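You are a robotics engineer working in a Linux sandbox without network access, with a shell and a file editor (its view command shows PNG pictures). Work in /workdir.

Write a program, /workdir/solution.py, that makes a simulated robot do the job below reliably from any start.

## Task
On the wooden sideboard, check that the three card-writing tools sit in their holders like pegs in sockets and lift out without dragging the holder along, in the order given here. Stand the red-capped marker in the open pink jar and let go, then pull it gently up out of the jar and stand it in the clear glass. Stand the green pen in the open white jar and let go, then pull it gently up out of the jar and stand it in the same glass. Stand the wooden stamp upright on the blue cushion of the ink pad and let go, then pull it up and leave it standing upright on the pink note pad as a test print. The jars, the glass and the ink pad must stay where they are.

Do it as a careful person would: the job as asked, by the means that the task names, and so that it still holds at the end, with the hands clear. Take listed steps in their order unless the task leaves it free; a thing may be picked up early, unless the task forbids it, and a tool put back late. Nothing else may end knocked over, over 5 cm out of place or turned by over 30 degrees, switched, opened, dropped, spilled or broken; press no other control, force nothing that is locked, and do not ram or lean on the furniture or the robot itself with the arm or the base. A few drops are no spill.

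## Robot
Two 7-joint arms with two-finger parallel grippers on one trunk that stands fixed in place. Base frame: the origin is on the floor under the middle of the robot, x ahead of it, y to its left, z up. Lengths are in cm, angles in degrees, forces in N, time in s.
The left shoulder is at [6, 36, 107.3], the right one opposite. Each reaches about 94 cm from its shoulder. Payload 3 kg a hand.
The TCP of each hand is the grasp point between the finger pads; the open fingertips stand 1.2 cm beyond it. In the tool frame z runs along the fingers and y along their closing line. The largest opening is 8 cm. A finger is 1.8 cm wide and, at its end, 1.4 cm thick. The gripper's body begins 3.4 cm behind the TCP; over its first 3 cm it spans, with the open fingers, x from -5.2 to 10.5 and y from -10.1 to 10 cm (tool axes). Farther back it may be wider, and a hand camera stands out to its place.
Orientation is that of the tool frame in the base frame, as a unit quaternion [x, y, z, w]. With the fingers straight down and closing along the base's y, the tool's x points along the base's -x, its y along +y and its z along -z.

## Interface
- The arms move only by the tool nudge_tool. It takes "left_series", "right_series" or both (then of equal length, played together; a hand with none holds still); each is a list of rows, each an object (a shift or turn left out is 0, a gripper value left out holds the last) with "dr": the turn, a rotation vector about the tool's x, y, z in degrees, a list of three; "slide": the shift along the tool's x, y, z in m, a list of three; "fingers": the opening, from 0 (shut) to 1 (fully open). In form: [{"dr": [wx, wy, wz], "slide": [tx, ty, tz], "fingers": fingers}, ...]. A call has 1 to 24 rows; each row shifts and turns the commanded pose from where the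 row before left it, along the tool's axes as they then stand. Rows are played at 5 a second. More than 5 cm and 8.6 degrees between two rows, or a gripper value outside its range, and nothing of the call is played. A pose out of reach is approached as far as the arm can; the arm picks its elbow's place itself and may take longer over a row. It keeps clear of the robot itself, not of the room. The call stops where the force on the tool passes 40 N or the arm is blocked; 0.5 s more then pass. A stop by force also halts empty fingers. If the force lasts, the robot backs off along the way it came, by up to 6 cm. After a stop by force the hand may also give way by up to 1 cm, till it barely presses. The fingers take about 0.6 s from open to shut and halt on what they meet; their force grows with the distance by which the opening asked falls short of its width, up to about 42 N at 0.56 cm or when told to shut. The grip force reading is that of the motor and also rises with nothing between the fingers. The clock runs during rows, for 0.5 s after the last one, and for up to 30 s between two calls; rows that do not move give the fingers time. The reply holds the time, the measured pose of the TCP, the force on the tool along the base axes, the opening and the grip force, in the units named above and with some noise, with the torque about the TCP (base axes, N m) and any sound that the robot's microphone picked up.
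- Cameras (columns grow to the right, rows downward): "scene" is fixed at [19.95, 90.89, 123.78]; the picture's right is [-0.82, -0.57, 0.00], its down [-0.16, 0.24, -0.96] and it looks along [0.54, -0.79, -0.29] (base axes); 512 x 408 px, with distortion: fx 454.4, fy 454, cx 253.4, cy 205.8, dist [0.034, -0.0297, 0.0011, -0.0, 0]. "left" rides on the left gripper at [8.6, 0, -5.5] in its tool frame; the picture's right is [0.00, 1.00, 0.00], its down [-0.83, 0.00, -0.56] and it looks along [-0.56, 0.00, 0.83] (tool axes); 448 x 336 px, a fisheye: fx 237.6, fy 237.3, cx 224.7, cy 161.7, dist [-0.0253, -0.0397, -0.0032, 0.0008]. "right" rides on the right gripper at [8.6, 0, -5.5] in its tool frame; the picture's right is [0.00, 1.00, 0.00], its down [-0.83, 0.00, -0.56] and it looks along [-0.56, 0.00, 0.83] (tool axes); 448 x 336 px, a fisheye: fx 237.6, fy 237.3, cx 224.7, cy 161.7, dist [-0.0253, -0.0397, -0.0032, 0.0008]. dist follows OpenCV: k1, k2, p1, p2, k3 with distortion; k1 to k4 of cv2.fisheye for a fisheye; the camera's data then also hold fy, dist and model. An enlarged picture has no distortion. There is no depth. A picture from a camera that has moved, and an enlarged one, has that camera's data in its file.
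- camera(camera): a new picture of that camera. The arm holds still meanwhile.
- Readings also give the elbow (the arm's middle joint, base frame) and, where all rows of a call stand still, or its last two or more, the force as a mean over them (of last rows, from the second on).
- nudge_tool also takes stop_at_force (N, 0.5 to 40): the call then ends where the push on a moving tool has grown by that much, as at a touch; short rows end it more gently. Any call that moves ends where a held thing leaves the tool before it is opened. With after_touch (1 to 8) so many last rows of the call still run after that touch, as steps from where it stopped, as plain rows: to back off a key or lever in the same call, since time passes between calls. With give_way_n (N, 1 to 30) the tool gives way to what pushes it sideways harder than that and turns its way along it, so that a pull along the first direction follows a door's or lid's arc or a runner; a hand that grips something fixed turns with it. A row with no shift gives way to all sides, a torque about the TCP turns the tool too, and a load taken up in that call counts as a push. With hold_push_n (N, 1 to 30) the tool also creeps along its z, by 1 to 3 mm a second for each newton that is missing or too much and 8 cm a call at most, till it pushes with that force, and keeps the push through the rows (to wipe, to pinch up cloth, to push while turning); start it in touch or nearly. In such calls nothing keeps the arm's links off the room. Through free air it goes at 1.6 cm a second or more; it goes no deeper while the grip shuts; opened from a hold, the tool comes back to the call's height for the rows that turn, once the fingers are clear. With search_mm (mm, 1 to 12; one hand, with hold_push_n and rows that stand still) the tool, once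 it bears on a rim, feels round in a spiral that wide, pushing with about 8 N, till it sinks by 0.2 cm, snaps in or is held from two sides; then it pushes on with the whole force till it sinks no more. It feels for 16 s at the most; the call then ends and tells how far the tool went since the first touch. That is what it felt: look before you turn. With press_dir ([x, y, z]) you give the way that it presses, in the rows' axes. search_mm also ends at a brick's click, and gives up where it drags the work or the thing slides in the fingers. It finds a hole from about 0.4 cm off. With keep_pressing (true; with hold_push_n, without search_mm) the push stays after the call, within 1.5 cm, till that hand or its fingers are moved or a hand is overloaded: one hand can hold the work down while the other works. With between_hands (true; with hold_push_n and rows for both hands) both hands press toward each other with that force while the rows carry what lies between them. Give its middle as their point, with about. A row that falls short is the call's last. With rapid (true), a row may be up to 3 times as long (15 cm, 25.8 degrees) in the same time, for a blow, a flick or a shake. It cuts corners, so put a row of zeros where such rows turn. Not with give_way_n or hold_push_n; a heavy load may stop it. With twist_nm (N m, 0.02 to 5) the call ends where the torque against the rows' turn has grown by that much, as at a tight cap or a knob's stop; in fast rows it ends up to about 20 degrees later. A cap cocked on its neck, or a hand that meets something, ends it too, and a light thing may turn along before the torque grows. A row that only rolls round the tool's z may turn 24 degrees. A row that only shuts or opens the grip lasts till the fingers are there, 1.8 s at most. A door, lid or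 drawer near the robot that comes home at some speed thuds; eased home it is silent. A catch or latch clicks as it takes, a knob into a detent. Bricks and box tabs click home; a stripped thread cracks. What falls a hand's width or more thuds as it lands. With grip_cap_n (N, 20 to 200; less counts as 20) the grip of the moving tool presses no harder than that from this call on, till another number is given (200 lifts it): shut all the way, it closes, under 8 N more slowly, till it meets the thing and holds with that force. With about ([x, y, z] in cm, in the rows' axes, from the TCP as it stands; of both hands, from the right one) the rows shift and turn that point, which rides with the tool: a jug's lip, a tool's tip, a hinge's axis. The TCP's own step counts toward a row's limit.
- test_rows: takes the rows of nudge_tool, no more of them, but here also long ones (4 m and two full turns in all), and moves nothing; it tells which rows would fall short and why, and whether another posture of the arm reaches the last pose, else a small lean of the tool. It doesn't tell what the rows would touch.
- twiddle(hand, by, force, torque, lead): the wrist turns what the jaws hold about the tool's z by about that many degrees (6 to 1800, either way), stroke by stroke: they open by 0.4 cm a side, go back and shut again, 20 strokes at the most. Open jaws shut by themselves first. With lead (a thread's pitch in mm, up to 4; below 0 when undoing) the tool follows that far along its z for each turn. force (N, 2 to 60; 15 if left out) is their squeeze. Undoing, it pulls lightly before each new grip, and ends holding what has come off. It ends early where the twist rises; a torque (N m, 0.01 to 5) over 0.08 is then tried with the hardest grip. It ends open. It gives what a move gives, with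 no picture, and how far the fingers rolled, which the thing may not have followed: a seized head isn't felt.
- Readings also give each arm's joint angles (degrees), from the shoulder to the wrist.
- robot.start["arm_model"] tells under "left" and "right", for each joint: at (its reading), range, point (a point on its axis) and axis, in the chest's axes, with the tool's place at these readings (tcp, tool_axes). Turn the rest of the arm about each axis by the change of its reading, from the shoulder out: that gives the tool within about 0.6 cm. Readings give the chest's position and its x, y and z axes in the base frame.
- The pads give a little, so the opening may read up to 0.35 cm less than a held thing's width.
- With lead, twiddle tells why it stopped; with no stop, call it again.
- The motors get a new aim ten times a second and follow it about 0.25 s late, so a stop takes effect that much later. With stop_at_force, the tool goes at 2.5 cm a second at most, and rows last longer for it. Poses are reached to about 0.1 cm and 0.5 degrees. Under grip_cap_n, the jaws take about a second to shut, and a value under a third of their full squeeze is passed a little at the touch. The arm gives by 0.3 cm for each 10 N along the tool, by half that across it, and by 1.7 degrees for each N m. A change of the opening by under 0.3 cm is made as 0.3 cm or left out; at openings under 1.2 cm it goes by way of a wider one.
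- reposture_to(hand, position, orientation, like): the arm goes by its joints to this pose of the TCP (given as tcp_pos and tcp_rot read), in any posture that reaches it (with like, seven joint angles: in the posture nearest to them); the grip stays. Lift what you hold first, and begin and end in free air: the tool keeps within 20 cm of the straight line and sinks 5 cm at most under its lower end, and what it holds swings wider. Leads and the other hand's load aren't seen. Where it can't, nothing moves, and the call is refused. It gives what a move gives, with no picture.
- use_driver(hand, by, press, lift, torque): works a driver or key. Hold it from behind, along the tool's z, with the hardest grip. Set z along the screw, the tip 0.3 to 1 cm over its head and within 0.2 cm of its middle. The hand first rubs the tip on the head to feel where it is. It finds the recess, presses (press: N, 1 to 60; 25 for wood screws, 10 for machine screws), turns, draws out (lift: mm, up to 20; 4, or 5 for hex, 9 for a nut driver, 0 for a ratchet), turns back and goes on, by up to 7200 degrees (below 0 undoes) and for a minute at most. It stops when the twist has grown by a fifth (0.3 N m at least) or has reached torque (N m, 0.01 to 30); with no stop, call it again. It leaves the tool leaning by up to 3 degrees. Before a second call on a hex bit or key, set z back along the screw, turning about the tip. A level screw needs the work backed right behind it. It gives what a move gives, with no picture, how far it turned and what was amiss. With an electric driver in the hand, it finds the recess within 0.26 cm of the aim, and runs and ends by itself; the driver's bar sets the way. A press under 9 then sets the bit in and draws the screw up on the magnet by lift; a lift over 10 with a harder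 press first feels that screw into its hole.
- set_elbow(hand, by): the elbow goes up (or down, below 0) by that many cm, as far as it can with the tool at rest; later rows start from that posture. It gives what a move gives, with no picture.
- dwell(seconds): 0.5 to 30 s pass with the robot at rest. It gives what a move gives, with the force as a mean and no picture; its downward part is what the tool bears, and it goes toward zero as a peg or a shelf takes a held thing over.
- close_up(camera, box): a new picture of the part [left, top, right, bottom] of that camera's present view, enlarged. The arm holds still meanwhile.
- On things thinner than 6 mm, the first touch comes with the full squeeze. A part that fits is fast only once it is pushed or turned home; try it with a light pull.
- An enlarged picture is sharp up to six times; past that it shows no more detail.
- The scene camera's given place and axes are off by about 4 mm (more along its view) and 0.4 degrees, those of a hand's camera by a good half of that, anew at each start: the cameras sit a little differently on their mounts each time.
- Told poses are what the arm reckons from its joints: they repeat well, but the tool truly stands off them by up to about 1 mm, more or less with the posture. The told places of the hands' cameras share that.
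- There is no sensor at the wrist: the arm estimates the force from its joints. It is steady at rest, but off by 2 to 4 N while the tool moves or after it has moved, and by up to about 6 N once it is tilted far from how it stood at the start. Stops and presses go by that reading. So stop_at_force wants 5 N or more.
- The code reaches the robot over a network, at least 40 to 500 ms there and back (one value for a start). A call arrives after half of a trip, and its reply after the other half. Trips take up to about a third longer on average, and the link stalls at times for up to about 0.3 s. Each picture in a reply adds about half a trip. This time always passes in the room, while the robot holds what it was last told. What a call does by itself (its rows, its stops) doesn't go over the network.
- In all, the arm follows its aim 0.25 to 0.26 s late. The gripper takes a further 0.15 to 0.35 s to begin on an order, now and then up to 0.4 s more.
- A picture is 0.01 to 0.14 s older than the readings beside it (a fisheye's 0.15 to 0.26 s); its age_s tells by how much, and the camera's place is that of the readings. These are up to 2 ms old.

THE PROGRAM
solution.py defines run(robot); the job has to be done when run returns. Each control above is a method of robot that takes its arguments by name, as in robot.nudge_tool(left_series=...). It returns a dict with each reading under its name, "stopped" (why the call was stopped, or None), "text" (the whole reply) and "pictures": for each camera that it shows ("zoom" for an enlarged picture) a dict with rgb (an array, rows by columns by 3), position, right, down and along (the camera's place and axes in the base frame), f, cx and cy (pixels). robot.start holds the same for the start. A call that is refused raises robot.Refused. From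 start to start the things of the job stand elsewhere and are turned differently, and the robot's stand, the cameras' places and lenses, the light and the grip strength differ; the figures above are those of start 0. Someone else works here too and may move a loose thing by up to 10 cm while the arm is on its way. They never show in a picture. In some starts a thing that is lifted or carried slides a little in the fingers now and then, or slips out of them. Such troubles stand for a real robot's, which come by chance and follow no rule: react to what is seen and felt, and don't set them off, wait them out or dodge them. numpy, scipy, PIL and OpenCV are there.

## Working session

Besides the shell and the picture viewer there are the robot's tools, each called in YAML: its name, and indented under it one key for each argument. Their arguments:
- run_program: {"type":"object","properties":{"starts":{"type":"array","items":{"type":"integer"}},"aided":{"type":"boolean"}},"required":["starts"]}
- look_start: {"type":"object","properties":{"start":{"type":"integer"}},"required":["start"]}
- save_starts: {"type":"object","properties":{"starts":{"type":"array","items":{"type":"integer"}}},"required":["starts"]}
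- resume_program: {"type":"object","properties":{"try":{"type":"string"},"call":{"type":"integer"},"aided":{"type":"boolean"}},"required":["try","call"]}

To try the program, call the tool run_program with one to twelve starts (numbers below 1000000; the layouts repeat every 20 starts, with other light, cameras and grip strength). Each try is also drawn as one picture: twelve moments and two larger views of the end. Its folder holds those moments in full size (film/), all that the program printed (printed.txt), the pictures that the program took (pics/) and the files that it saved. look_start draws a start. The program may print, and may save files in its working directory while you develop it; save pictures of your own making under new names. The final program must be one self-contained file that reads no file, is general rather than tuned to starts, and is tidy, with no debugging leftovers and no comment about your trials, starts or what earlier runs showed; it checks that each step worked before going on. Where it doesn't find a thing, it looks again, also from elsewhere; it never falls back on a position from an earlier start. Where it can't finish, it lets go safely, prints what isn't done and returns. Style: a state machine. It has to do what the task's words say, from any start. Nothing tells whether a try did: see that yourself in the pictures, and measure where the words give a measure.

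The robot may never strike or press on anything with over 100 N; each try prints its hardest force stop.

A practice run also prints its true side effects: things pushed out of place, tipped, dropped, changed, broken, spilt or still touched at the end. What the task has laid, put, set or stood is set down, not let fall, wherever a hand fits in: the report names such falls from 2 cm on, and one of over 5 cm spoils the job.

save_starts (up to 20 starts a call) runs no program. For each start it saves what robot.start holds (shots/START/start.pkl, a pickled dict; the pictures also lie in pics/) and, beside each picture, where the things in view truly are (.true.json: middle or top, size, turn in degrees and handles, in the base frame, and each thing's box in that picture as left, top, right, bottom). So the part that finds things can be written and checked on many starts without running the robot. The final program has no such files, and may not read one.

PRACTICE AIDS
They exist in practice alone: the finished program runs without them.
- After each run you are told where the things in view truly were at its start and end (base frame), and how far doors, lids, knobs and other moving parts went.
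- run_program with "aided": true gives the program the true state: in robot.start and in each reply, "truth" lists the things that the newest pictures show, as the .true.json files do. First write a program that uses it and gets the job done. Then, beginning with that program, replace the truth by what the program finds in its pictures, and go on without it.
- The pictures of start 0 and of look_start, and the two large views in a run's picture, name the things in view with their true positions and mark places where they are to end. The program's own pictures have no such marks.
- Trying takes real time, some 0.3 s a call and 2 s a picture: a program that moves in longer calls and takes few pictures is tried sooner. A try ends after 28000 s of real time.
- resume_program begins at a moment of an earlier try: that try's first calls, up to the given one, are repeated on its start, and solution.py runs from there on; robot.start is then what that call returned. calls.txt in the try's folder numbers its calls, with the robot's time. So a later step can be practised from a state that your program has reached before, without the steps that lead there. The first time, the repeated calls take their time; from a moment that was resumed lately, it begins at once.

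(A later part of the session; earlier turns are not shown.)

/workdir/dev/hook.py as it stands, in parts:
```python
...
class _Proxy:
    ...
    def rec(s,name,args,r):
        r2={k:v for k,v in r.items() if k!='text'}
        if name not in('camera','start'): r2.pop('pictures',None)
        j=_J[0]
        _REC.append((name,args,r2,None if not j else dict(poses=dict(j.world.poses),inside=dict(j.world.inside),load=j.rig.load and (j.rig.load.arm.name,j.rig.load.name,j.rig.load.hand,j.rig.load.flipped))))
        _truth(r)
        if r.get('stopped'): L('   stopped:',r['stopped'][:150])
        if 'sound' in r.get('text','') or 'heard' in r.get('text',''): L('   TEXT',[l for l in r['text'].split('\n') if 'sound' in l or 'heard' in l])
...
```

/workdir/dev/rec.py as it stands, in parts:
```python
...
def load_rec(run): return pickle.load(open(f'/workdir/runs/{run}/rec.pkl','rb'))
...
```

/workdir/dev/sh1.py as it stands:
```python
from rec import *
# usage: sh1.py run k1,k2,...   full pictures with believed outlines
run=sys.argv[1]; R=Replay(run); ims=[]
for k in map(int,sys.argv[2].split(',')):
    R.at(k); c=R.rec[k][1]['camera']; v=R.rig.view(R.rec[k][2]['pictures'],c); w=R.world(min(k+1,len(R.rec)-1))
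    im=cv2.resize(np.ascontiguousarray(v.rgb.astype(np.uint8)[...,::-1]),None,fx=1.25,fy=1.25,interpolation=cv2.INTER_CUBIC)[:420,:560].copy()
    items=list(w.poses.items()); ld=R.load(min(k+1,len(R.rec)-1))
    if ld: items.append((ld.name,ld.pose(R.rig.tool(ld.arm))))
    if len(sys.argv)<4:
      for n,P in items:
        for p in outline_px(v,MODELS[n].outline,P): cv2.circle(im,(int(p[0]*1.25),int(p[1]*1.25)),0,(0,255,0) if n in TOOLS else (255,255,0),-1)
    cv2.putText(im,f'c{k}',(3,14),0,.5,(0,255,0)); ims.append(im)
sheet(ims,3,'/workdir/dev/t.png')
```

run_program:
  starts: [16,17,18,19,20,22,23,24,5,10,12,13]
  aided: true

```text
start 16: the program ran to its end; ended at 444 s after 204 calls; force stops 0; side effects: none; picture: runs/013_start16/film.png
truly, at the start (base frame, cm): marker pen middle [85.6, 18.9, 82.9], turned -16.0 degrees; empty salts jar middle [76.1, 36.6, 85.4], turned 4.0 degrees; water glass middle [70.5, 25.6, 86.6], turned 26.0 degrees; pen middle [57.5, 44.9, 82.5], turned 99.0 degrees; empty lotion jar middle [71.2, 46.7, 85.4], turned -29.0 degrees; rubber stamp middle [58.6, 7.0, 85.8], turned 73.0 degrees; ink pad top [78.6, -10.8, 83.4], turned 88.0 degrees; sticky notes middle [66.8, 9.2, 82.5], turned -6.0 degrees; ink pad middle [75.0, -10.6, 82.8], turned 88.0 degrees
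truly, at the end (base frame, cm): marker pen middle [70.6, 24.4, 89.1], turned 91.0 degrees; empty salts jar middle [75.9, 36.6, 85.4], turned 4.0 degrees; water glass middle [70.5, 25.6, 86.6], turned 26.0 degrees; pen middle [69.0, 23.5, 89.7], turned 97.0 degrees; empty lotion jar middle [71.3, 46.3, 85.4], turned -25.0 degrees; rubber stamp middle [66.5, 9.1, 86.8], turned 173.0 degrees; ink pad top [78.5, -10.9, 83.4], turned 87.0 degrees; sticky notes middle [66.8, 9.2, 82.5], turned -6.0 degrees; ink pad middle [75.0, -10.7, 82.8], turned 87.0 degrees
truly, parts that move: top left sideboard drawer slides from 0 (shut) to 328 (open) mm: 0 at the start, 0 to 0 on the way, 0 at the end
The marker stands in the pink jar.
The marker stands in the glass.
The pen stands in the white jar.
The pen stands in the glass.
The stamp stands on the ink pad.
The stamp stands on the note pad.

start 17: the program ran to its end; ended at 575 s after 233 calls; force stops 0; side effects: none; picture: runs/013_start17/film.png
truly, at the start (base frame, cm): marker pen middle [60.6, -8.8, 82.9], turned 99.0 degrees; empty salts jar middle [69.4, 7.9, 85.4], turned 165.0 degrees; water glass middle [82.4, 15.3, 86.6], turned -132.0 degrees; pen middle [78.2, 45.3, 82.5], turned -78.0 degrees; empty lotion jar middle [89.5, 32.0, 85.4], turned 44.0 degrees; rubber stamp middle [69.5, -6.4, 85.8], turned 29.0 degrees; ink pad top [85.3, -3.0, 83.4], turned -52.0 degrees; sticky notes middle [57.6, 7.3, 82.5], turned -44.0 degrees; ink pad middle [88.2, -0.8, 82.8], turned -52.0 degrees; narrow bubble mailer middle [75.4, -27.0, 82.3]
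truly, at the end (base frame, cm): marker pen middle [83.7, 14.9, 89.2], turned 13.0 degrees; empty salts jar middle [69.3, 8.1, 85.4], turned 166.0 degrees; water glass middle [82.4, 15.3, 86.6], turned -132.0 degrees; pen middle [80.9, 14.9, 89.0], turned 58.0 degrees; empty lotion jar middle [89.5, 32.0, 85.4], turned 45.0 degrees; rubber stamp middle [57.5, 7.4, 86.8], turned 45.0 degrees; ink pad top [85.3, -3.2, 83.4], turned -52.0 degrees; sticky notes middle [57.6, 7.3, 82.5], turned -44.0 degrees; ink pad middle [88.2, -1.0, 82.8], turned -52.0 degrees
truly, parts that move: top left sideboard drawer slides from 0 (shut) to 328 (open) mm: 0 at the start, 0 to 0 on the way, 0 at the end; sideboard door turns from 0 (shut) to 108 (open) degrees: 0 at the start, 0 to 0 on the way, 0 at the end
The marker stands in the pink jar.
The marker stands in the glass.
set_down: the pen slipped out
The pen stands in the white jar.
The pen stands in the glass.
The stamp stands on the ink pad.
The stamp stands on the note pad.

start 18: the program ran to its end; ended at 506 s after 209 calls; force stops 0; side effects: none; picture: runs/013_start18/film.png
truly, at the start (base frame, cm): marker pen middle [69.4, 11.0, 82.9], turned -170.0 degrees; empty salts jar middle [90.9, 24.0, 85.4], turned 108.0 degrees; water glass middle [91.2, 42.6, 86.6], turned -50.0 degrees; pen middle [71.2, 37.4, 82.5], turned -103.0 degrees; empty lotion jar middle [81.7, 16.9, 85.4], turned 78.0 degrees; rubber stamp middle [57.5, -17.5, 85.8], turned -46.0 degrees; ink pad top [81.7, -5.2, 83.4], turned -13.0 degrees; sticky notes middle [56.7, 13.3, 82.5], turned 96.0 degrees; ink pad middle [82.5, -1.7, 82.8], turned -13.0 degrees
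truly, at the end (base frame, cm): marker pen middle [90.3, 41.8, 89.1], turned -149.0 degrees; empty salts jar middle [90.9, 24.0, 85.4], turned 108.0 degrees; water glass middle [91.2, 42.6, 86.6], turned -50.0 degrees; pen middle [92.9, 43.4, 89.0], turned 157.0 degrees; empty lotion jar middle [81.8, 16.9, 85.4], turned 79.0 degrees; rubber stamp middle [56.9, 13.1, 86.8], turned 7.0 degrees; ink pad top [81.7, -5.3, 83.4], turned -13.0 degrees; sticky notes middle [56.7, 13.3, 82.5], turned 96.0 degrees; ink pad middle [82.5, -1.8, 82.8], turned -13.0 degrees
truly, parts that move: top left sideboard drawer slides from 0 (shut) to 328 (open) mm: 0 at the start, 0 to 0 on the way, 0 at the end; sideboard door turns from 0 (shut) to 108 (open) degrees: 0 at the start, 0 to 0 on the way, 0 at the end; middle left sideboard drawer slides from 0 (shut) to 328 (open) mm: 0 at the start, 0 to 0 on the way, 0 at the end; top middle sideboard drawer slides from 0 (shut) to 328 (open) mm: 0 at the start, 0 to 0 on the way, 0 at the end
The marker stands in the pink jar.
The marker stands in the glass.
The pen stands in the white jar.
The pen stands in the glass.
The stamp stands on the ink pad.
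The stamp stands on the note pad.

start 19: the program ran to its end; ended at 444 s after 195 calls; force stops 0; side effects: none; picture: runs/013_start19/film.png
truly, at the start (base frame, cm): marker pen middle [67.8, 9.6, 82.9], turned -97.0 degrees; empty salts jar middle [80.3, 11.9, 85.4], turned -51.0 degrees; water glass middle [86.1, 30.7, 86.6], turned 139.0 degrees; pen middle [67.4, 22.5, 82.5], turned -38.0 degrees; empty lotion jar middle [66.6, 34.4, 85.4], turned 56.0 degrees; rubber stamp middle [58.5, 6.6, 85.8], turned 101.0 degrees; ink pad top [76.0, -6.0, 83.4], turned -119.0 degrees; sticky notes middle [59.7, -3.7, 82.5], turned -18.0 degrees; ink pad middle [79.2, -7.7, 82.8], turned -119.0 degrees
truly, at the end (base frame, cm): marker pen middle [86.7, 29.8, 89.2], turned -63.0 degrees; empty salts jar middle [80.1, 11.8, 85.4], turned -52.0 degrees; water glass middle [86.1, 30.7, 86.6], turned 139.0 degrees; pen middle [85.5, 29.7, 89.9], turned -4.0 degrees; empty lotion jar middle [66.5, 34.4, 85.4], turned 56.0 degrees; rubber stamp middle [59.4, -3.7, 86.8], turned 72.0 degrees; ink pad top [76.0, -5.9, 83.4], turned -119.0 degrees; sticky notes middle [59.7, -3.7, 82.5], turned -18.0 degrees; ink pad middle [79.2, -7.6, 82.8], turned -119.0 degrees
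truly, parts that move: top left sideboard drawer slides from 0 (shut) to 328 (open) mm: 0 at the start, 0 to 0 on the way, 0 at the end; sideboard door turns from 0 (shut) to 108 (open) degrees: 0 at the start, 0 to 0 on the way, 0 at the end; middle left sideboard drawer slides from 0 (shut) to 328 (open) mm: 0 at the start, 0 to 0 on the way, 0 at the end
The marker stands in the pink jar.
The marker stands in the glass.
The pen stands in the white jar.
The pen stands in the glass.
The stamp stands on the ink pad.
The stamp stands on the note pad.

start 20: the program ran to its end; ended at 494 s after 199 calls; force stops 0; side effects: none; picture: runs/013_start20/film.png
truly, at the start (base frame, cm): marker pen middle [56.0, 34.7, 82.9], turned 101.0 degrees; empty salts jar middle [88.8, 19.4, 85.4], turned 93.0 degrees; water glass middle [92.8, 32.9, 86.6], turned -20.0 degrees; pen middle [67.7, 31.7, 82.5], turned 33.0 degrees; empty lotion jar middle [80.1, 50.7, 85.4], turned 22.0 degrees; rubber stamp middle [64.1, 16.4, 85.8], turned -149.0 degrees; ink pad top [75.1, -4.9, 83.4], turned -18.0 degrees; sticky notes middle [61.6, 3.8, 82.5], turned 100.0 degrees; ink pad middle [76.2, -1.5, 82.8], turned -18.0 degrees; narrow bubble mailer middle [75.4, -22.0, 82.3]
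truly, at the end (base frame, cm): marker pen middle [91.6, 32.6, 89.2], turned -174.0 degrees; empty salts jar middle [88.8, 19.4, 85.4], turned 94.0 degrees; water glass middle [92.8, 32.9, 86.6], turned -20.0 degrees; pen middle [94.7, 33.1, 89.1], turned 133.0 degrees; empty lotion jar middle [79.9, 50.6, 85.4], turned 23.0 degrees; rubber stamp middle [61.6, 3.9, 86.8], turned -170.0 degrees; ink pad top [75.0, -4.9, 83.4], turned -18.0 degrees; sticky notes middle [61.6, 3.8, 82.5], turned 100.0 degrees; ink pad middle [76.2, -1.5, 82.8], turned -18.0 degrees
truly, parts that move: top left sideboard drawer slides from 0 (shut) to 328 (open) mm: 0 at the start, 0 to 0 on the way, 0 at the end; middle left sideboard drawer slides from 0 (shut) to 328 (open) mm: 0 at the start, 0 to 0 on the way, 0 at the end
The marker stands in the pink jar.
The marker stands in the glass.
The pen stands in the white jar.
The pen stands in the glass.
The stamp stands on the ink pad.
The stamp stands on the note pad.

start 22: the program ran to its end; ended at 486 s after 201 calls; force stops 0; side effects: none; picture: runs/013_start22/film.png
truly, at the start (base frame, cm): marker pen middle [66.3, 30.3, 82.9], turned 13.0 degrees; empty salts jar middle [74.3, 21.6, 85.4], turned 104.0 degrees; water glass middle [92.6, 37.7, 86.6], turned 179.0 degrees; pen middle [65.5, 44.8, 82.5], turned -163.0 degrees; empty lotion jar middle [90.2, 49.2, 85.4], turned -50.0 degrees; rubber stamp middle [55.7, -6.2, 85.8], turned 172.0 degrees; ink pad top [88.6, 6.3, 83.4], turned 164.0 degrees; sticky notes middle [58.9, 15.8, 82.5], turned -54.0 degrees; ink pad middle [87.6, 2.8, 82.8], turned 164.0 degrees
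truly, at the end (base frame, cm): marker pen middle [91.6, 37.1, 89.2], turned 31.0 degrees; empty salts jar middle [74.1, 21.6, 85.4], turned 105.0 degrees; water glass middle [92.6, 37.7, 86.6], turned 179.0 degrees; pen middle [93.5, 39.3, 89.2], turned -179.0 degrees; empty lotion jar middle [90.3, 49.1, 85.4], turned -50.0 degrees; rubber stamp middle [58.8, 15.4, 86.8], turned -57.0 degrees; ink pad top [88.6, 6.3, 83.4], turned 164.0 degrees; sticky notes middle [58.9, 15.8, 82.5], turned -53.0 degrees; ink pad middle [87.6, 2.8, 82.8], turned 164.0 degrees
truly, parts that move: top left sideboard drawer slides from 0 (shut) to 328 (open) mm: 0 at the start, 0 to 0 on the way, 0 at the end; middle left sideboard drawer slides from 0 (shut) to 328 (open) mm: 0 at the start, 0 to 0 on the way, 0 at the end; sideboard door turns from 0 (shut) to 108 (open) degrees: 0 at the start, 0 to 0 on the way, 0 at the end
The marker stands in the pink jar.
The marker stands in the glass.
The pen stands in the white jar.
The pen stands in the glass.
The stamp stands on the ink pad.
The stamp stands on the note pad.

start 23: the program ran to its end; ended at 507 s after 221 calls; force stops 0; side effects: none; picture: runs/013_start23/film.png
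truly, at the start (base frame, cm): marker pen middle [64.3, 16.5, 82.9], turned 105.0 degrees; empty salts jar middle [76.3, 14.0, 85.4], turned 16.0 degrees; water glass middle [75.7, 29.6, 86.6], turned 51.0 degrees; pen middle [59.7, 35.9, 82.5], turned -131.0 degrees; empty lotion jar middle [79.9, 41.5, 85.4], turned 49.0 degrees; rubber stamp middle [55.8, -25.1, 85.8], turned -12.0 degrees; ink pad top [83.3, 0.0, 83.4], turned -77.0 degrees; sticky notes middle [67.0, -0.1, 82.5], turned 148.0 degrees; ink pad middle [86.8, 0.8, 82.8], turned -77.0 degrees; narrow bubble mailer middle [75.4, -22.0, 82.3]
truly, at the end (base frame, cm): marker pen middle [74.5, 29.3, 89.1], turned -153.0 degrees; empty salts jar middle [76.0, 13.8, 85.4], turned 16.0 degrees; water glass middle [75.7, 29.6, 86.6], turned 51.0 degrees; pen middle [77.5, 30.9, 89.2], turned 93.0 degrees; empty lotion jar middle [79.8, 41.4, 85.4], turned 50.0 degrees; rubber stamp middle [67.0, -0.4, 86.8], turned 59.0 degrees; ink pad top [83.3, 0.0, 83.4], turned -77.0 degrees; sticky notes middle [67.0, -0.1, 82.5], turned 148.0 degrees; ink pad middle [86.8, 0.8, 82.8], turned -77.0 degrees
truly, parts that move: top left sideboard drawer slides from 0 (shut) to 328 (open) mm: 0 at the start, 0 to 0 on the way, 0 at the end; middle left sideboard drawer slides from 0 (shut) to 328 (open) mm: 0 at the start, 0 to 0 on the way, 0 at the end; top middle sideboard drawer slides from 0 (shut) to 328 (open) mm: 0 at the start, 0 to 0 on the way, 0 at the end
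The marker stands in the pink jar.
The marker stands in the glass.
grasp: the fingers closed to 0.0 cm, which isn't the pen
The pen stands in the white jar.
The pen stands in the glass.
The stamp stands on the ink pad.
The stamp stands on the note pad.

start 24: the program ran to its end; ended at 564 s after 263 calls; force stops 0; side effects: none; picture: runs/013_start24/film.png
truly, at the start (base frame, cm): marker pen middle [56.4, 8.4, 82.9], turned 75.0 degrees; empty salts jar middle [77.4, 28.1, 85.4], turned -114.0 degrees; water glass middle [60.5, 24.8, 86.6], turned 5.0 degrees; pen middle [73.2, 45.0, 82.5], turned 16.0 degrees; empty lotion jar middle [82.5, 12.7, 85.4], turned -16.0 degrees; rubber stamp middle [55.5, -16.6, 85.8], turned -179.0 degrees; ink pad top [87.8, -6.1, 83.4], turned 15.0 degrees; sticky notes middle [62.2, -4.7, 82.5], turned -86.0 degrees; ink pad middle [86.9, -2.6, 82.8], turned 15.0 degrees; narrow bubble mailer middle [75.4, -27.0, 82.3]
truly, at the end (base frame, cm): marker pen middle [60.3, 23.7, 89.2], turned -98.0 degrees; empty salts jar middle [77.1, 28.2, 85.4], turned -114.0 degrees; water glass middle [60.5, 24.8, 86.6], turned 5.0 degrees; pen middle [59.1, 23.9, 89.9], turned 141.0 degrees; empty lotion jar middle [82.6, 12.7, 85.4], turned -16.0 degrees; rubber stamp middle [62.1, -4.5, 86.8], turned 4.0 degrees; ink pad top [87.8, -6.1, 83.4], turned 15.0 degrees; sticky notes middle [62.2, -4.7, 82.5], turned -86.0 degrees; ink pad middle [86.9, -2.6, 82.8], turned 15.0 degrees
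truly, parts that move: top left sideboard drawer slides from 0 (shut) to 328 (open) mm: 0 at the start, 0 to 0 on the way, 0 at the end; sideboard door turns from 0 (shut) to 108 (open) degrees: 0 at the start, 0 to 0 on the way, 0 at the end; top middle sideboard drawer slides from 0 (shut) to 328 (open) mm: 0 at the start, 0 to 0 on the way, 0 at the end; middle middle sideboard drawer slides from 0 (shut) to 328 (open) mm: 0 at the start, 0 to 0 on the way, 0 at the end
The marker stands in the pink jar.
The marker stands in the glass.
The pen stands in the white jar.
The pen stands in the glass.
The stamp stands on the ink pad.
carry: the right arm was stopped on its way (stopped (right hand): the held thing left the tool; the commanded pose is now the measured one)
grasp: the hand met something on its way to the stamp
The stamp stands on the note pad.

start 5: the program ran to its end; ended at 422 s after 196 calls; force stops 0; side effects: none; picture: runs/013_start5/film.png
truly, at the start (base frame, cm): marker pen middle [64.6, 15.3, 82.9], turned 107.0 degrees; empty salts jar middle [93.6, 9.3, 85.4], turned -95.0 degrees; water glass middle [76.9, 41.8, 86.6], turned -16.0 degrees; pen middle [56.6, 20.1, 82.5], turned -74.0 degrees; empty lotion jar middle [79.6, 20.3, 85.4], turned 109.0 degrees; rubber stamp middle [67.6, -12.6, 85.8], turned -65.0 degrees; ink pad top [82.3, 5.5, 83.4], turned -180.0 degrees; sticky notes middle [60.7, -0.5, 82.5], turned 143.0 degrees; ink pad middle [82.3, 1.9, 82.8], turned -180.0 degrees; narrow bubble mailer middle [75.4, -27.0, 82.3]
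truly, at the end (base frame, cm): marker pen middle [77.1, 40.6, 89.2], turned -64.0 degrees; empty salts jar middle [93.6, 9.3, 85.4], turned -95.0 degrees; water glass middle [76.9, 41.8, 86.6], turned -16.0 degrees; pen middle [76.6, 43.4, 89.1], turned -33.0 degrees; empty lotion jar middle [79.4, 20.3, 85.4], turned 109.0 degrees; rubber stamp middle [60.6, -0.2, 86.8], turned -128.0 degrees; ink pad top [82.2, 5.6, 83.4], turned -180.0 degrees; sticky notes middle [60.7, -0.5, 82.5], turned 143.0 degrees; ink pad middle [82.3, 2.0, 82.8], turned -180.0 degrees
truly, parts that move: top left sideboard drawer slides from 0 (shut) to 328 (open) mm: 0 at the start, 0 to 0 on the way, 0 at the end
The marker stands in the pink jar.
The marker stands in the glass.
The pen stands in the white jar.
The pen stands in the glass.
The stamp stands on the ink pad.
The stamp stands on the note pad.

start 10: the program ran to its end; ended at 491 s after 222 calls; force stops 0; side effects: none; picture: runs/013_start10/film.png
truly, at the start (base frame, cm): marker pen middle [31.5, 50.5, 82.9], turned -37.0 degrees; empty salts jar middle [38.6, 55.7, 85.4], turned -36.0 degrees; water glass middle [34.6, 92.1, 86.6], turned 83.0 degrees; pen middle [21.8, 82.2, 82.5], turned 141.0 degrees; empty lotion jar middle [42.4, 80.2, 85.4], turned 139.0 degrees; rubber stamp middle [49.3, 46.0, 85.8], turned -155.0 degrees; ink pad top [61.4, 48.2, 83.4], turned -51.0 degrees; sticky notes middle [39.7, 41.1, 82.5], turned 42.0 degrees; ink pad middle [64.2, 50.5, 82.8], turned -51.0 degrees
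truly, at the end (base frame, cm): marker pen middle [33.7, 91.5, 89.2], turned 33.0 degrees; empty salts jar middle [38.6, 55.7, 85.4], turned -36.0 degrees; water glass middle [34.6, 92.1, 86.6], turned 83.0 degrees; pen middle [36.0, 93.5, 89.2], turned 167.0 degrees; empty lotion jar middle [42.4, 80.2, 85.4], turned 139.0 degrees; rubber stamp middle [39.4, 41.2, 86.8], turned -51.0 degrees; ink pad top [61.4, 48.2, 83.4], turned -50.0 degrees; sticky notes middle [39.8, 41.1, 82.5], turned 42.0 degrees; ink pad middle [64.2, 50.5, 82.8], turned -50.0 degrees
truly, parts that move: top left sideboard drawer slides from 0 (shut) to 328 (open) mm: 0 at the start, 0 to 0 on the way, 0 at the end; middle left sideboard drawer slides from 0 (shut) to 328 (open) mm: 0 at the start, 0 to 0 on the way, 0 at the end
grasp: the fingers closed to 1.0 cm, which isn't the marker
The marker stands in the pink jar.
The marker stands in the glass.
The pen stands in the white jar.
The pen stands in the glass.
The stamp stands on the ink pad.
The stamp stands on the note pad.

start 12: the program ran to its end; ended at 461 s after 214 calls; force stops 0; side effects: none; picture: runs/013_start12/film.png
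truly, at the start (base frame, cm): marker pen middle [69.2, 36.6, 82.9], turned 51.0 degrees; empty salts jar middle [77.8, 18.1, 85.4], turned 75.0 degrees; water glass middle [87.0, 45.7, 86.6], turned -66.0 degrees; pen middle [59.0, 45.0, 82.5], turned 119.0 degrees; empty lotion jar middle [71.3, 50.4, 85.4], turned 164.0 degrees; rubber stamp middle [65.5, 5.1, 85.8], turned -8.0 degrees; ink pad top [83.0, 0.7, 83.4], turned 113.0 degrees; sticky notes middle [62.4, -10.8, 82.5], turned 10.0 degrees; ink pad middle [79.7, -0.7, 82.8], turned 113.0 degrees
truly, at the end (base frame, cm): marker pen middle [87.5, 46.8, 89.1], turned -117.0 degrees; empty salts jar middle [77.7, 18.0, 85.4], turned 75.0 degrees; water glass middle [87.0, 45.7, 86.6], turned -66.0 degrees; pen middle [88.7, 46.1, 89.1], turned -115.0 degrees; empty lotion jar middle [71.1, 50.3, 85.4], turned 164.0 degrees; rubber stamp middle [62.4, -10.4, 86.8], turned 10.0 degrees; ink pad top [83.0, 0.7, 83.4], turned 113.0 degrees; sticky notes middle [62.4, -10.8, 82.5], turned 10.0 degrees; ink pad middle [79.7, -0.7, 82.8], turned 113.0 degrees
truly, parts that move: top left sideboard drawer slides from 0 (shut) to 328 (open) mm: 0 at the start, 0 to 0 on the way, 0 at the end; middle left sideboard drawer slides from 0 (shut) to 328 (open) mm: 0 at the start, 0 to 0 on the way, 0 at the end
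The marker stands in the pink jar.
The marker stands in the glass.
lift: the left hand ended 6.8 cm and 0 degrees short (stopped in row 6 (left hand): the held thing left the tool; the commanded pose is now the measured one)
The pen stands in the white jar.
The pen stands in the glass.
The stamp stands on the ink pad.
The stamp stands on the note pad.

start 13: the program ran to its end; ended at 434 s after 204 calls; force stops 0; side effects: none; picture: runs/013_start13/film.png
truly, at the start (base frame, cm): marker pen middle [59.7, -27.2, 82.9], turned 43.0 degrees; empty salts jar middle [71.1, -41.8, 85.4], turned 127.0 degrees; water glass middle [97.4, -41.5, 86.6], turned 49.0 degrees; pen middle [75.9, -30.5, 82.5], turned 142.0 degrees; empty lotion jar middle [86.9, -30.8, 85.4], turned -76.0 degrees; rubber stamp middle [51.8, -69.0, 85.8], turned 30.0 degrees; ink pad top [66.5, -60.1, 83.4], turned 137.0 degrees; sticky notes middle [46.9, -48.6, 82.5], turned -27.0 degrees; ink pad middle [64.1, -62.8, 82.8], turned 137.0 degrees
truly, at the end (base frame, cm): marker pen middle [96.2, -42.0, 89.1], turned -174.0 degrees; empty salts jar middle [70.9, -41.8, 85.4], turned 127.0 degrees; water glass middle [97.4, -41.5, 86.6], turned 49.0 degrees; pen middle [94.9, -40.4, 89.9], turned -158.0 degrees; empty lotion jar middle [87.0, -30.8, 85.4], turned -75.0 degrees; rubber stamp middle [46.5, -48.6, 86.8], turned -28.0 degrees; ink pad top [66.5, -60.2, 83.4], turned 137.0 degrees; sticky notes middle [46.9, -48.6, 82.5], turned -27.0 degrees; ink pad middle [64.1, -62.8, 82.8], turned 137.0 degrees; cream jar middle [33.6, 77.4, 78.5], turned -30.0 degrees
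truly, parts that move: top left sideboard drawer slides from 0 (shut) to 328 (open) mm: 0 at the start, 0 to 0 on the way, 0 at the end; middle left sideboard drawer slides from 0 (shut) to 328 (open) mm: 0 at the start, 0 to 0 on the way, 0 at the end
The marker stands in the pink jar.
The marker stands in the glass.
The pen stands in the white jar.
The pen stands in the glass.
The stamp stands on the ink pad.
The stamp stands on the note pad.
```

```bash
cd /workdir && cat > dev/inc <<'E'
#!/bin/sh
# inc run before after : log round each setback
grep -v "note \(glass\|pink\|white\|ink\|note\).*blur [0-9]" /workdir/runs/$1/log.txt | sed 's/stopped in row/row/; s/; the commanded.*//; s/ in None//; s/  */ /g; s/ cpu.*//' | cut -c1-165 | grep -B${2:-8} -A${3:-8} "SETBACK"
E
chmod +x dev/inc; for s in 17 23 10; do echo "=== $s"; dev/inc 013_start$s 9 9; done
```

```text
=== 17
 218.8 c81 TRUTH pen moved 0.4 [78.2 45.3 82.5] -> [78.6 45.4 82.5] yaw -78.0 -78.0 tilt 8
 221.2 c81 width 1.05 force 35.8 plan err [0. 0.1 0.1] yaw -77/-78 slope 0/8
 221.2 c81 LIFT ('pen', 'white jar')
 225.7 c84 in hand w 1.05 s4.6 b60 err [-0. 0.1 0. ] yaw kept
 225.7 c84 CARRY ('pen', 'white jar')
 237.3 c90 in hand w 1.05 s4.6 b60 err [-0. 0.1 0.1] yaw | NEW s4.6 b62 err [-0.1 -0.1 -0. ] yaw
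 237.3 c90 place 0.0 white jar SET_DOWN
 237.3 c90 SET_DOWN ('pen', 'white jar')
 245.3 c93 stopped: row 11 (left hand): the force on the tool changed by as much as was asked
 248.5 c95 !!! SETBACK SET_DOWN the pen slipped out
 248.5 c95 RECOVER ('pen', 'white jar')
 248.5 c95 note pen score 0.00 seen 0.0 blur inf err [-0.6 1.2 -5.9] yaw 0/99 slope 0/77
 251.6 c96 CHOOSE ('pen', 'white jar')
 256.9 c100 note pen in white jar score 0.99 seen 0.4 blur inf err [-0.3 0. 0.2] yaw 97/99 slope -59/77
 256.9 c100 note white jar score 1.10 seen 0.7 blur inf err [-0.3 0.3 0. ]
 256.9 c100 measured white jar True
 261.5 c102 note pen in white jar score 1.20 seen 1.0 blur inf err [-0.3 -0.2 0.8] yaw 43/99 slope -74/77
 267.6 c104 note pen in white jar score 1.24 seen 2.0 blur inf err [-0.1 -0. -0.1] yaw 97/99 slope -56/77
 267.6 c104 note pen in white jar score 1.24 seen 2.0 blur 34 err [-0.1 0. -0.3] yaw 99/99 slope -56/77
=== 23
 182.1 c73 measured white jar True
 186.3 c75 note pen score 1.16 seen 1.0 blur inf err [ 0.2 -0.1 0. ] yaw -131/-131 slope 0/0
 186.3 c75 note pen score 1.16 seen 1.0 blur 34 err [ 0.2 -0.1 0. ] yaw -131/-131 slope 0/0
 186.3 c75 measured pen True
 186.3 c75 pick left s4.6 b60 w 1.0 cost 0.6 open 4.2 flip 1
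 186.3 c75 APPROACH ('pen', 'white jar')
 192.1 c78 note pen score 1.19 seen 1.0 blur 20 err [ 0.1 -0.1 0. ] yaw -131/-131 slope 0/0
 192.1 c78 GRASP ('pen', 'white jar')
 192.1 c79 TRUTH pen moved 5.8 [59.7 35.9 82.5] -> [60.3 30.1 82.5] yaw -131.0 -132.0 tilt 0
 200.6 c81 !!! SETBACK GRASP the fingers closed to 0.0 cm, which isn't the pen
 200.6 c81 RECOVER ('pen', 'white jar')
 206.4 c83 CHOOSE ('pen', 'white jar')
 207.9 c85 note white jar score 1.02 seen 1.0 blur inf err [-0.1 -0.1 0. ]
 207.9 c85 measured white jar True
 211.6 c87 note pen score 1.18 seen 1.0 blur inf err [ 0.1 -0.1 0. ] yaw -132/-132 slope 0/0
 211.6 c87 note pen score 1.18 seen 1.0 blur 34 err [ 0.1 -0.1 0. ] yaw -132/-132 slope 0/0
 211.6 c87 measured pen True
 211.6 c87 pick left s4.7 b60 w 1.0 cost 1.3 open 4.2 flip 0
 211.6 c87 APPROACH ('pen', 'white jar')
=== 10
 36.5 c10 note stamp score 1.01 seen 0.7 blur 48 err [ 0. -0.1 0. ] dyaw -1 tilt 0/0
 36.5 c10 note marker score 1.23 seen 1.0 blur inf err [0. 0.1 0. ] yaw -36/-37 slope 0/0
 36.5 c10 note marker score 1.23 seen 1.0 blur 34 err [0. 0.1 0. ] yaw -36/-37 slope 0/0
 36.5 c10 measured marker True
 36.5 c10 pick left s5.5 b52 w 1.8 cost 2.1 open 5.0 flip 0
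 36.5 c10 APPROACH ('marker', 'pink jar')
 44.2 c15 note marker score 1.20 seen 1.0 blur 20 err [0.2 0.1 0. ] yaw -36/-37 slope 0/0
 44.2 c15 GRASP ('marker', 'pink jar')
 44.2 c16 TRUTH marker moved 9.7 [31.5 50.5 82.9] -> [26. 58.5 82.9] yaw -37.0 -36.0 tilt 0
 53.6 c18 !!! SETBACK GRASP the fingers closed to 1.0 cm, which isn't the marker
 53.6 c18 RECOVER ('marker', 'pink jar')
 60.0 c20 CHOOSE ('marker', 'pink jar')
 64.7 c24 note marker score 1.23 seen 0.7 blur inf err [0. 0.1 0. ] yaw -35/-36 slope 0/0
 64.7 c24 note pink jar score 1.03 seen 1.0 blur inf err [-0.1 -0. 0. ]
 64.7 c24 measured pink jar True
 68.3 c26 note marker score 1.23 seen 1.0 blur inf err [-0. 0.1 0. ] yaw -36/-36 slope 0/0
 68.3 c26 note marker score 1.23 seen 1.0 blur 34 err [-0. 0.1 0. ] yaw -36/-36 slope 0/0
 68.3 c26 measured marker True
 68.3 c26 pick left s4.7 b52 w 1.8 cost 1.9 open 5.0 flip 1
```

```bash
cd /workdir && for s in 24 12; do echo "=== $s"; dev/inc 013_start$s 7 14; done
```

```text
=== 24
 383.6 c174 note stamp in ink pad score 0.96 seen 1.0 blur 20 err [-0.1 0.1 0. ] dyaw 5 tilt 0/0
 383.6 c174 GRASP ('stamp', 'note pad')
 392.8 c177 width 2.77 force 31.1 plan err [-0. 0.1 -0.1] dyaw 5 tilt 0/0
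 392.8 c177 LIFT ('stamp', 'note pad')
 397.2 c180 in hand w 2.77 s5.7 b25 err [-0. 0.1 0. ] dya | NEW s5.5 b27 err [-0.2 -0.1 0.3] dya
 397.2 c180 CARRY ('stamp', 'note pad')
 404.8 c183 stopped: stopped (right hand): the held thing left the tool
 406.2 c183 !!! SETBACK CARRY the right arm was stopped on its way (stopped (right hand): the held thing left the tool
 406.2 c183 RECOVER ('stamp', 'note pad')
 406.2 c183 note stamp score 0.00 seen 0.0 blur inf err [ 3.9 -6.2 1.8] dyaw -61 tilt 0/97
 406.2 c184 TRUTH stamp moved 0.3 [64.1 1.3 84.1] -> [64. 1.4 83.8] yaw 61.0 63.0 tilt 99
 407.8 c184 CHOOSE ('stamp', 'note pad')
 412.3 c188 note stamp score 1.03 seen 1.0 blur inf err [-0.4 0.3 0.5] dyaw -84 tilt 110/99
 412.3 c188 note note pad score 1.16 seen 1.0 blur inf err [-0.2 0.1 0. ] dyaw 0
 412.3 c188 measured note pad True
 417.1 c190 note stamp score 0.93 seen 1.0 blur inf err [-0.2 0.2 -0.3] dyaw 7 tilt 89/99
 417.1 c190 note stamp score 0.93 seen 1.0 blur 34 err [-0.2 0.2 -0.3] dyaw 7 tilt 89/99
 417.1 c190 measured stamp True
 417.1 c190 pick right s3.6 b-75 w 1.6 cost 6.7 open 3.8 flip 0
 417.1 c190 APPROACH ('stamp', 'note pad')
 424.5 c193 note stamp score 0.89 seen 1.0 blur 20 err [ 0.3 0.1 -0.3] dyaw 9 tilt 89/99
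 424.5 c193 GRASP ('stamp', 'note pad')
 428.4 c195 stopped: row 5 (right hand): the force on the tool changed by as much as was asked
 430.1 c195 !!! SETBACK GRASP the hand met something on its way to the stamp
 430.1 c195 RECOVER ('stamp', 'note pad')
 434.0 c196 CHOOSE ('stamp', 'note pad')
 435.9 c198 note note pad score 1.17 seen 1.0 blur inf err [-0.2 0.1 0. ] dyaw 0
 435.9 c198 measured note pad True
 438.1 c200 note stamp score 0.96 seen 1.0 blur inf err [-0.2 0.3 -0.3] dyaw 6 tilt 89/99
 438.1 c200 note stamp score 0.96 seen 1.0 blur 34 err [-0.2 0.3 -0.3] dyaw 6 tilt 89/99
 438.1 c200 measured stamp True
 438.1 c200 pick right s3.6 b-75 w 1.6 cost 6.7 open 3.8 flip 0
 438.1 c200 APPROACH ('stamp', 'note pad')
 446.0 c203 note stamp score 0.89 seen 1.0 blur 20 err [-0.3 0.3 -0.3] dyaw 3 tilt 89/99
 446.0 c203 GRASP ('stamp', 'note pad')
 452.1 c206 TRUTH stamp moved 0.4 [64. 1.5 83.8] -> [63.6 1.7 83.8] yaw 66.0 70.0 tilt 98
 454.3 c206 width 1.46 force 21.0 plan err [ 0.1 0.2 -0.3] dyaw 0 tilt 89/98
 454.3 c206 LIFT ('stamp', 'note pad')
=== 12
 173.2 c74 pick left s4.6 b60 w 1.0 cost 0.5 open 4.2 flip 1
 173.2 c74 APPROACH ('pen', 'white jar')
 179.0 c77 note pen score 1.17 seen 1.0 blur 20 err [-0.1 -0. 0. ] yaw 118/119 slope 0/0
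 179.0 c77 GRASP ('pen', 'white jar')
 188.1 c80 width 1.09 force 37.4 plan err [-0.1 -0. -0. ] yaw 118/118 slope 0/2
 188.1 c80 LIFT ('pen', 'white jar')
 188.1 c81 stopped: row 6 (left hand): the held thing left the tool
 189.6 c81 !!! SETBACK LIFT the left hand ended 6.8 cm and 0 degrees short (row 6 (left hand): the held thing left the tool
 189.6 c81 RECOVER ('pen', 'white jar')
 189.6 c81 note pen score 0.00 seen 0.0 blur inf err [-0.2 0.1 0. ] yaw 0/118 slope 0/18
 195.4 c83 CHOOSE ('pen', 'white jar')
 197.2 c85 note pen score 1.17 seen 1.0 blur inf err [-0.2 -0.1 0. ] yaw 117/118 slope 0/18
 197.2 c85 note white jar score 1.04 seen 1.0 blur inf err [-0.1 0.2 0. ]
 197.2 c85 measured white jar True
 201.4 c87 note pen score 1.17 seen 1.0 blur inf err [-0.3 -0.1 0. ] yaw 118/118 slope 0/18
 201.4 c87 note pen score 1.17 seen 1.0 blur 34 err [-0.3 -0.1 0. ] yaw 118/118 slope 0/18
 201.4 c87 measured pen True
 201.4 c87 pick left s4.6 b80 w 1.0 cost 1.2 open 4.2 flip 1
 201.4 c87 APPROACH ('pen', 'white jar')
 206.8 c90 note pen score 1.16 seen 1.0 blur 20 err [-0.1 -0.2 0. ] yaw 117/118 slope 0/18
 206.8 c90 GRASP ('pen', 'white jar')
 215.6 c93 width 0.97 force 37.7 plan err [ 0. -0. -0.1] yaw 117/118 slope 0/21
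```

```bash
cd /workdir/dev && export OMP_NUM_THREADS=1 && cat > d4.py <<'E'
from rec import *
run,a,b=sys.argv[1],int(sys.argv[2]),int(sys.argv[3]); rec=load_rec(run)
for k in range(a,b+1):
    n,args,r,_=rec[k]; h='left' if 'left_series' in args or args.get('hand')=='left' else 'right'
    T=[(t['name'],t.get('centre'),t.get('tilt')) for t in r.get('truth') or [] if t['name']==sys.argv[4]]
    print(k,n,len(args.get(h+'_series',[])),args.get('stop_at_force'),r.get('clock'),r.get(h+'_tcp_pos'),'w',r.get(h+'_grip_width'),r.get(h+'_gripper_force'),r.get(h+'_wrist_force'),(r.get('stopped') or '')[:60],T)
E
python3 d4.py 013_start17 79 96 pen; python3 sh1.py 013_start17 89,94,95
```

```text
79 nudge_tool 7 7.0 216.2 [77.3, 50.67, 85.92] w 4.19 0.0 [0.1, 0.9, -0.3]  [('pen', [78.2, 45.3, 82.5], 0)]
80 nudge_tool 9 7.0 218.8 [77.63, 50.0, 83.61] w 4.19 0.1 [-0.7, 1.5, 0.4]  [('pen', [78.2, 45.3, 82.5], 0)]
81 nudge_tool 6 None 221.2 [77.63, 50.06, 83.65] w 1.05 35.8 [-0.7, 0.8, -1.6]  [('pen', [78.6, 45.4, 82.5], 8)]
82 nudge_tool 18 7.0 225.7 [77.52, 49.93, 92.57] w 1.05 36.3 [-1.3, 1.1, -4.3]  [('pen', [78.5, 45.3, 91.4], 9)]
83 camera 0 None None None w None None None  [('pen', [78.5, 45.3, 91.4], 9)]
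84 camera 0 None None None w None None None  [('pen', [78.5, 45.3, 91.4], 9)]
85 reposture_to 0 None 231.0 [81.92, 43.2, 101.2] w 1.05 36.3 [-0.1, 1.8, -3.2]  [('pen', [80.9, 38.6, 99.9], 23)]
86 reposture_to 0 None 233.3 [84.28, 37.52, 104.02] w 1.05 36.1 [-0.7, 1.2, -2.5]  [('pen', [82.1, 34.6, 100.8], 57)]
87 reposture_to 0 None 235.6 [86.08, 32.31, 107.37] w 1.05 35.8 [-1.1, 2.5, -3.8]  [('pen', [85.8, 31.1, 102.7], 83)]
88 reposture_to 0 None 237.3 [86.34, 31.7, 102.84] w 1.05 35.9 [-1.1, 0.7, -2.3]  [('pen', [87.6, 31.1, 98.2], 89)]
89 camera 0 None None None w None None None  [('pen', [87.6, 31.1, 98.2], 89)]
90 camera 0 None None None w None None None  [('pen', [87.6, 31.1, 98.2], 89)]
91 nudge_tool 1 7.0 241.1 [86.31, 31.98, 103.01] w 1.05 36.2 [0.1, 0.4, -3.2]  [('pen', [87.6, 31.2, 98.4], 91)]
92 nudge_tool 17 7.0 245.3 [87.59, 32.75, 94.62] w 1.05 35.6 [0.8, 0.9, -2.1]  [('pen', [88.9, 32.0, 90.1], 91)]
93 nudge_tool 23 5.0 248.5 [87.68, 32.74, 93.96] w 0.0 25.1 [-0.1, 1.4, -3.1] stopped in row 11 (left hand): the force on the tool changed [('pen', [89.7, 30.6, 88.4], 98)]
94 camera 0 None None None w None None None  [('pen', [89.5, 30.6, 88.4], 77)]
95 camera 0 None None None w None None None  [('pen', [89.5, 30.6, 88.4], 77)]
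96 nudge_tool 4 None 251.6 [87.69, 32.76, 93.99] w 3.0 0.1 [0.0, 1.5, -3.0]  [('pen', [89.5, 30.6, 88.4], 77)]
```

View /workdir/dev/t.png

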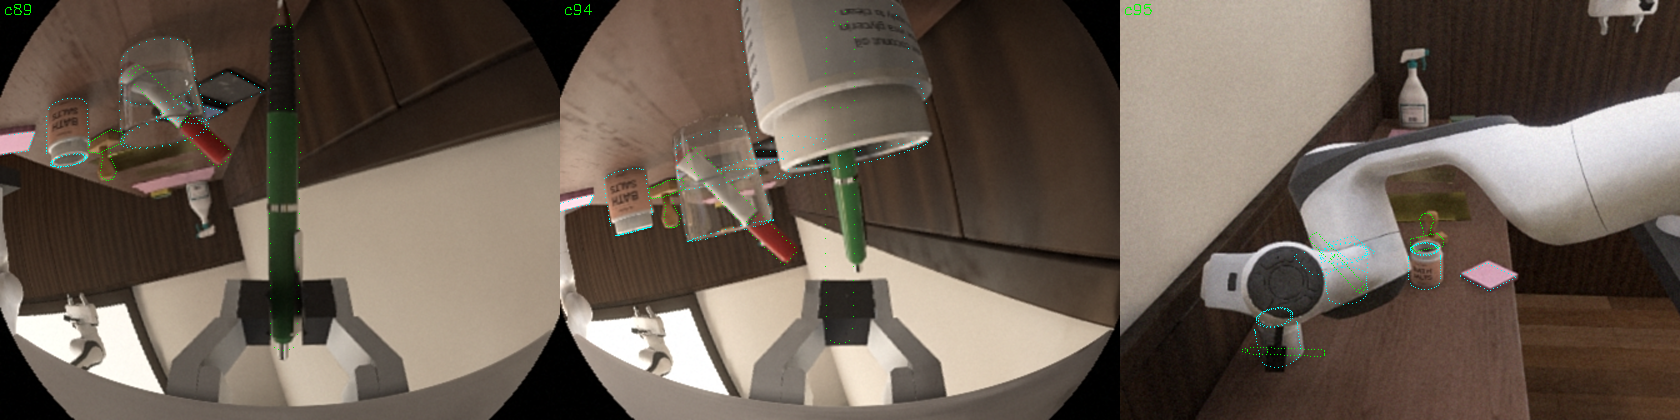

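```bash
cd /workdir/dev && cat p2.py; cat j4.py
```

```text
from lib import *
import collections
def foot(n):
    if n in STICKS: z=np.linspace(-7,7,15); return np.stack([0*z,0*z,z,0*z+MODELS[n].radius],1)
    if n in CUPS: return np.array([[0,0,0,MODELS[n].radius]])
    h={'stamp':(3.1,1.45,0),'note pad':(3.8,3.8,0),'ink pad':(5.5,7.2,3.6)}[n]
    x,y=grid(np.linspace(-h[0],h[0],9),np.linspace(-h[1],h[1],9)+h[2]); return np.stack([x,y,0*x,0*x],1)
def gap2(a,b): return (norm(a[:,None,:2]-b[None,:,:2])-a[:,None,3]-b[None,:,3]).min()
if __name__=='__main__':
  G=collections.defaultdict(list); L=collections.defaultdict(list)
  for s in range(20):
    st,w,arms=true_world(s)
    B={n:carry_balls(p,foot(n)) for n,p in w.poses.items()}
    for a,b in itertools.combinations(B,2): G[a,b].append(gap2(B[a],B[b]))
    for n,p in w.poses.items(): L[n].append(np.r_[w.board.local(origin(p))[:2],min(norm(origin(p)[:2]-a.shoulder[:2]) for a in arms)])
  print(', '.join('%s-%s %.1f'%(a[:5],b[:5],min(v)) for (a,b),v in G.items()))
  for n,v in L.items(): v=np.array(v); print(n,v.min(0).round(),v.max(0).round())
  for s in (10,19):
    st,w,arms=true_world(s); name='marker'; where=w.poses[name]
    others = World(w.board, {n: p for n, p in w.poses.items() if n != name})
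    for flip in (0,1):
      for h in (4.5,3,.5):
        row=''
        for ang in (-75,90,80,70,60,52,45):
            ts=where@turn(Y,180*flip)@turn(Z,np.array([0,180]))@pose(h*Z)@turn(Y,180-ang)@pose(-PAD*Z)
            r=w.sunk(ts,5.2); ts=shifted(ts,np.outer(r,Z)); t=ts[np.argmin(axis_of(ts)[:,2]+0)] if ang==90 else ts[np.argmin(axis_of(ts)[:,2])]
            q,m=arms[0].solve(t[None]); row+='%4d: %.1f %d %3d |'%(ang,others.hand_gap(t,5.2),m[0],q[0,3])
        print(s,flip,h,row)
from rec import *
names=sys.argv[1].split(',')
V=pickle.load(open('views.pkl','rb')); res={}
for tag,p,clear,eye,w,T in V:
    v=None
    for n in names:
        if n not in w.poses or n not in T: continue
        if n in TOOLS:
            if T[n]['tilt']>3 or T[n]['foot_top_z'][0]>82.2 or (p.get('model')!='fisheye' and tag[0]!='s'): continue
        if v is None:
            v=View(p,np.zeros((0,4))); v.eye=eye; v.clear=clear.astype(np.float32); v.classify(w.board.spots(2.0))
        P=true_pose(n,T[n]); w.poses[n]=P; vs=unhidden([v],w,n); g=graded(vs,w,n,P,None)
        d=norm(eye-origin(P))
        if g.seen<0.7 or d/p['f']>0.27: continue
        s=best_sighting(vs,w,n,origin(P)+[4,3,0]); s=refined(vs,w,n,s.pose,None,0.3)
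        e=norm(origin(s.pose)-origin(P)); zen=np.degrees(np.arccos(unit(eye-origin(P))[2]))
        cls='scene' if p.get('model')!='fisheye' else 'near' if d<35 and zen<56 else 'far' if zen<56 else 'flat'
        res.setdefault((n,cls),[]).append((e,s.score,g.score,tag))
for k in sorted(res):
    r=res[k]; e=np.array([x[0] for x in r]); sc=np.array([x[1] for x in r])
    print(k,len(r),'err med %.2f p90 %.2f  >1: %d'%(np.median(e),np.percentile(e,90),(e>1).sum()),'score p10 %.2f med %.2f'%(np.percentile(sc,10),np.median(sc)),[(x[3],round(float(x[0]),1),round(float(x[1]),2),round(float(x[2]),2)) for x in r if x[0]>(0.7 if k[1]=='near' else 1.5 if k[1]!='scene' else 3.5)][:5])
```

```bash
cd /workdir; ls; ls src dev; wc -l src/*; cat dev/mk.sh
```

```text
dev
pics
runs
shots
solution.py
src
src_bak3
start0
dev:
base.py
c1.py
c2.py
cupset.py
d1.py
d2.py
d3.py
d4.py
e1.py
e2.py
e3.py
e4.py
e5.py
e6.py
e7.py
e8.py
exp1.py
exp2.py
g1.py
g2.py
g3.py
h1.py
h2.py
hook.py
inc
index.pkl
j1.py
j2.py
j3.py
j4.py
j5.py
j6.py
j7.py
k1.py
k2.py
k3.py
lg
lib.py
lst.py
m.png
m0.png
m1.png
m2.png
m3.png
m4.png
mk.sh
mkset.py
mont.py
p1.py
p2.py
p3.py
p4.py
rec.py
resume.py
sh1.py
sol.py
sub.py
t.png
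t2.png
tile.py
truth.py
v1.py
v2.py
v3.py
v4.py
views.pkl

src:
1_geometry.py
2_models.py
3_arm.py
4_vision.py
5_planning.py
6_finding.py
7_rig.py
8_lookout.py
9_job.py
  117 src/1_geometry.py
  180 src/2_models.py
  110 src/3_arm.py
  233 src/4_vision.py
  416 src/5_planning.py
  199 src/6_finding.py
  140 src/7_rig.py
  164 src/8_lookout.py
  255 src/9_job.py
 1814 total
#!/bin/sh
cd /workdir; cat src/*.py > dev/sol.py; if [ "$1" = final ]; then cp dev/sol.py solution.py; else cat dev/sol.py dev/hook.py > solution.py; fi; python3 -c "import ast;ast.parse(open('solution.py').read())"; wc -l solution.py
```

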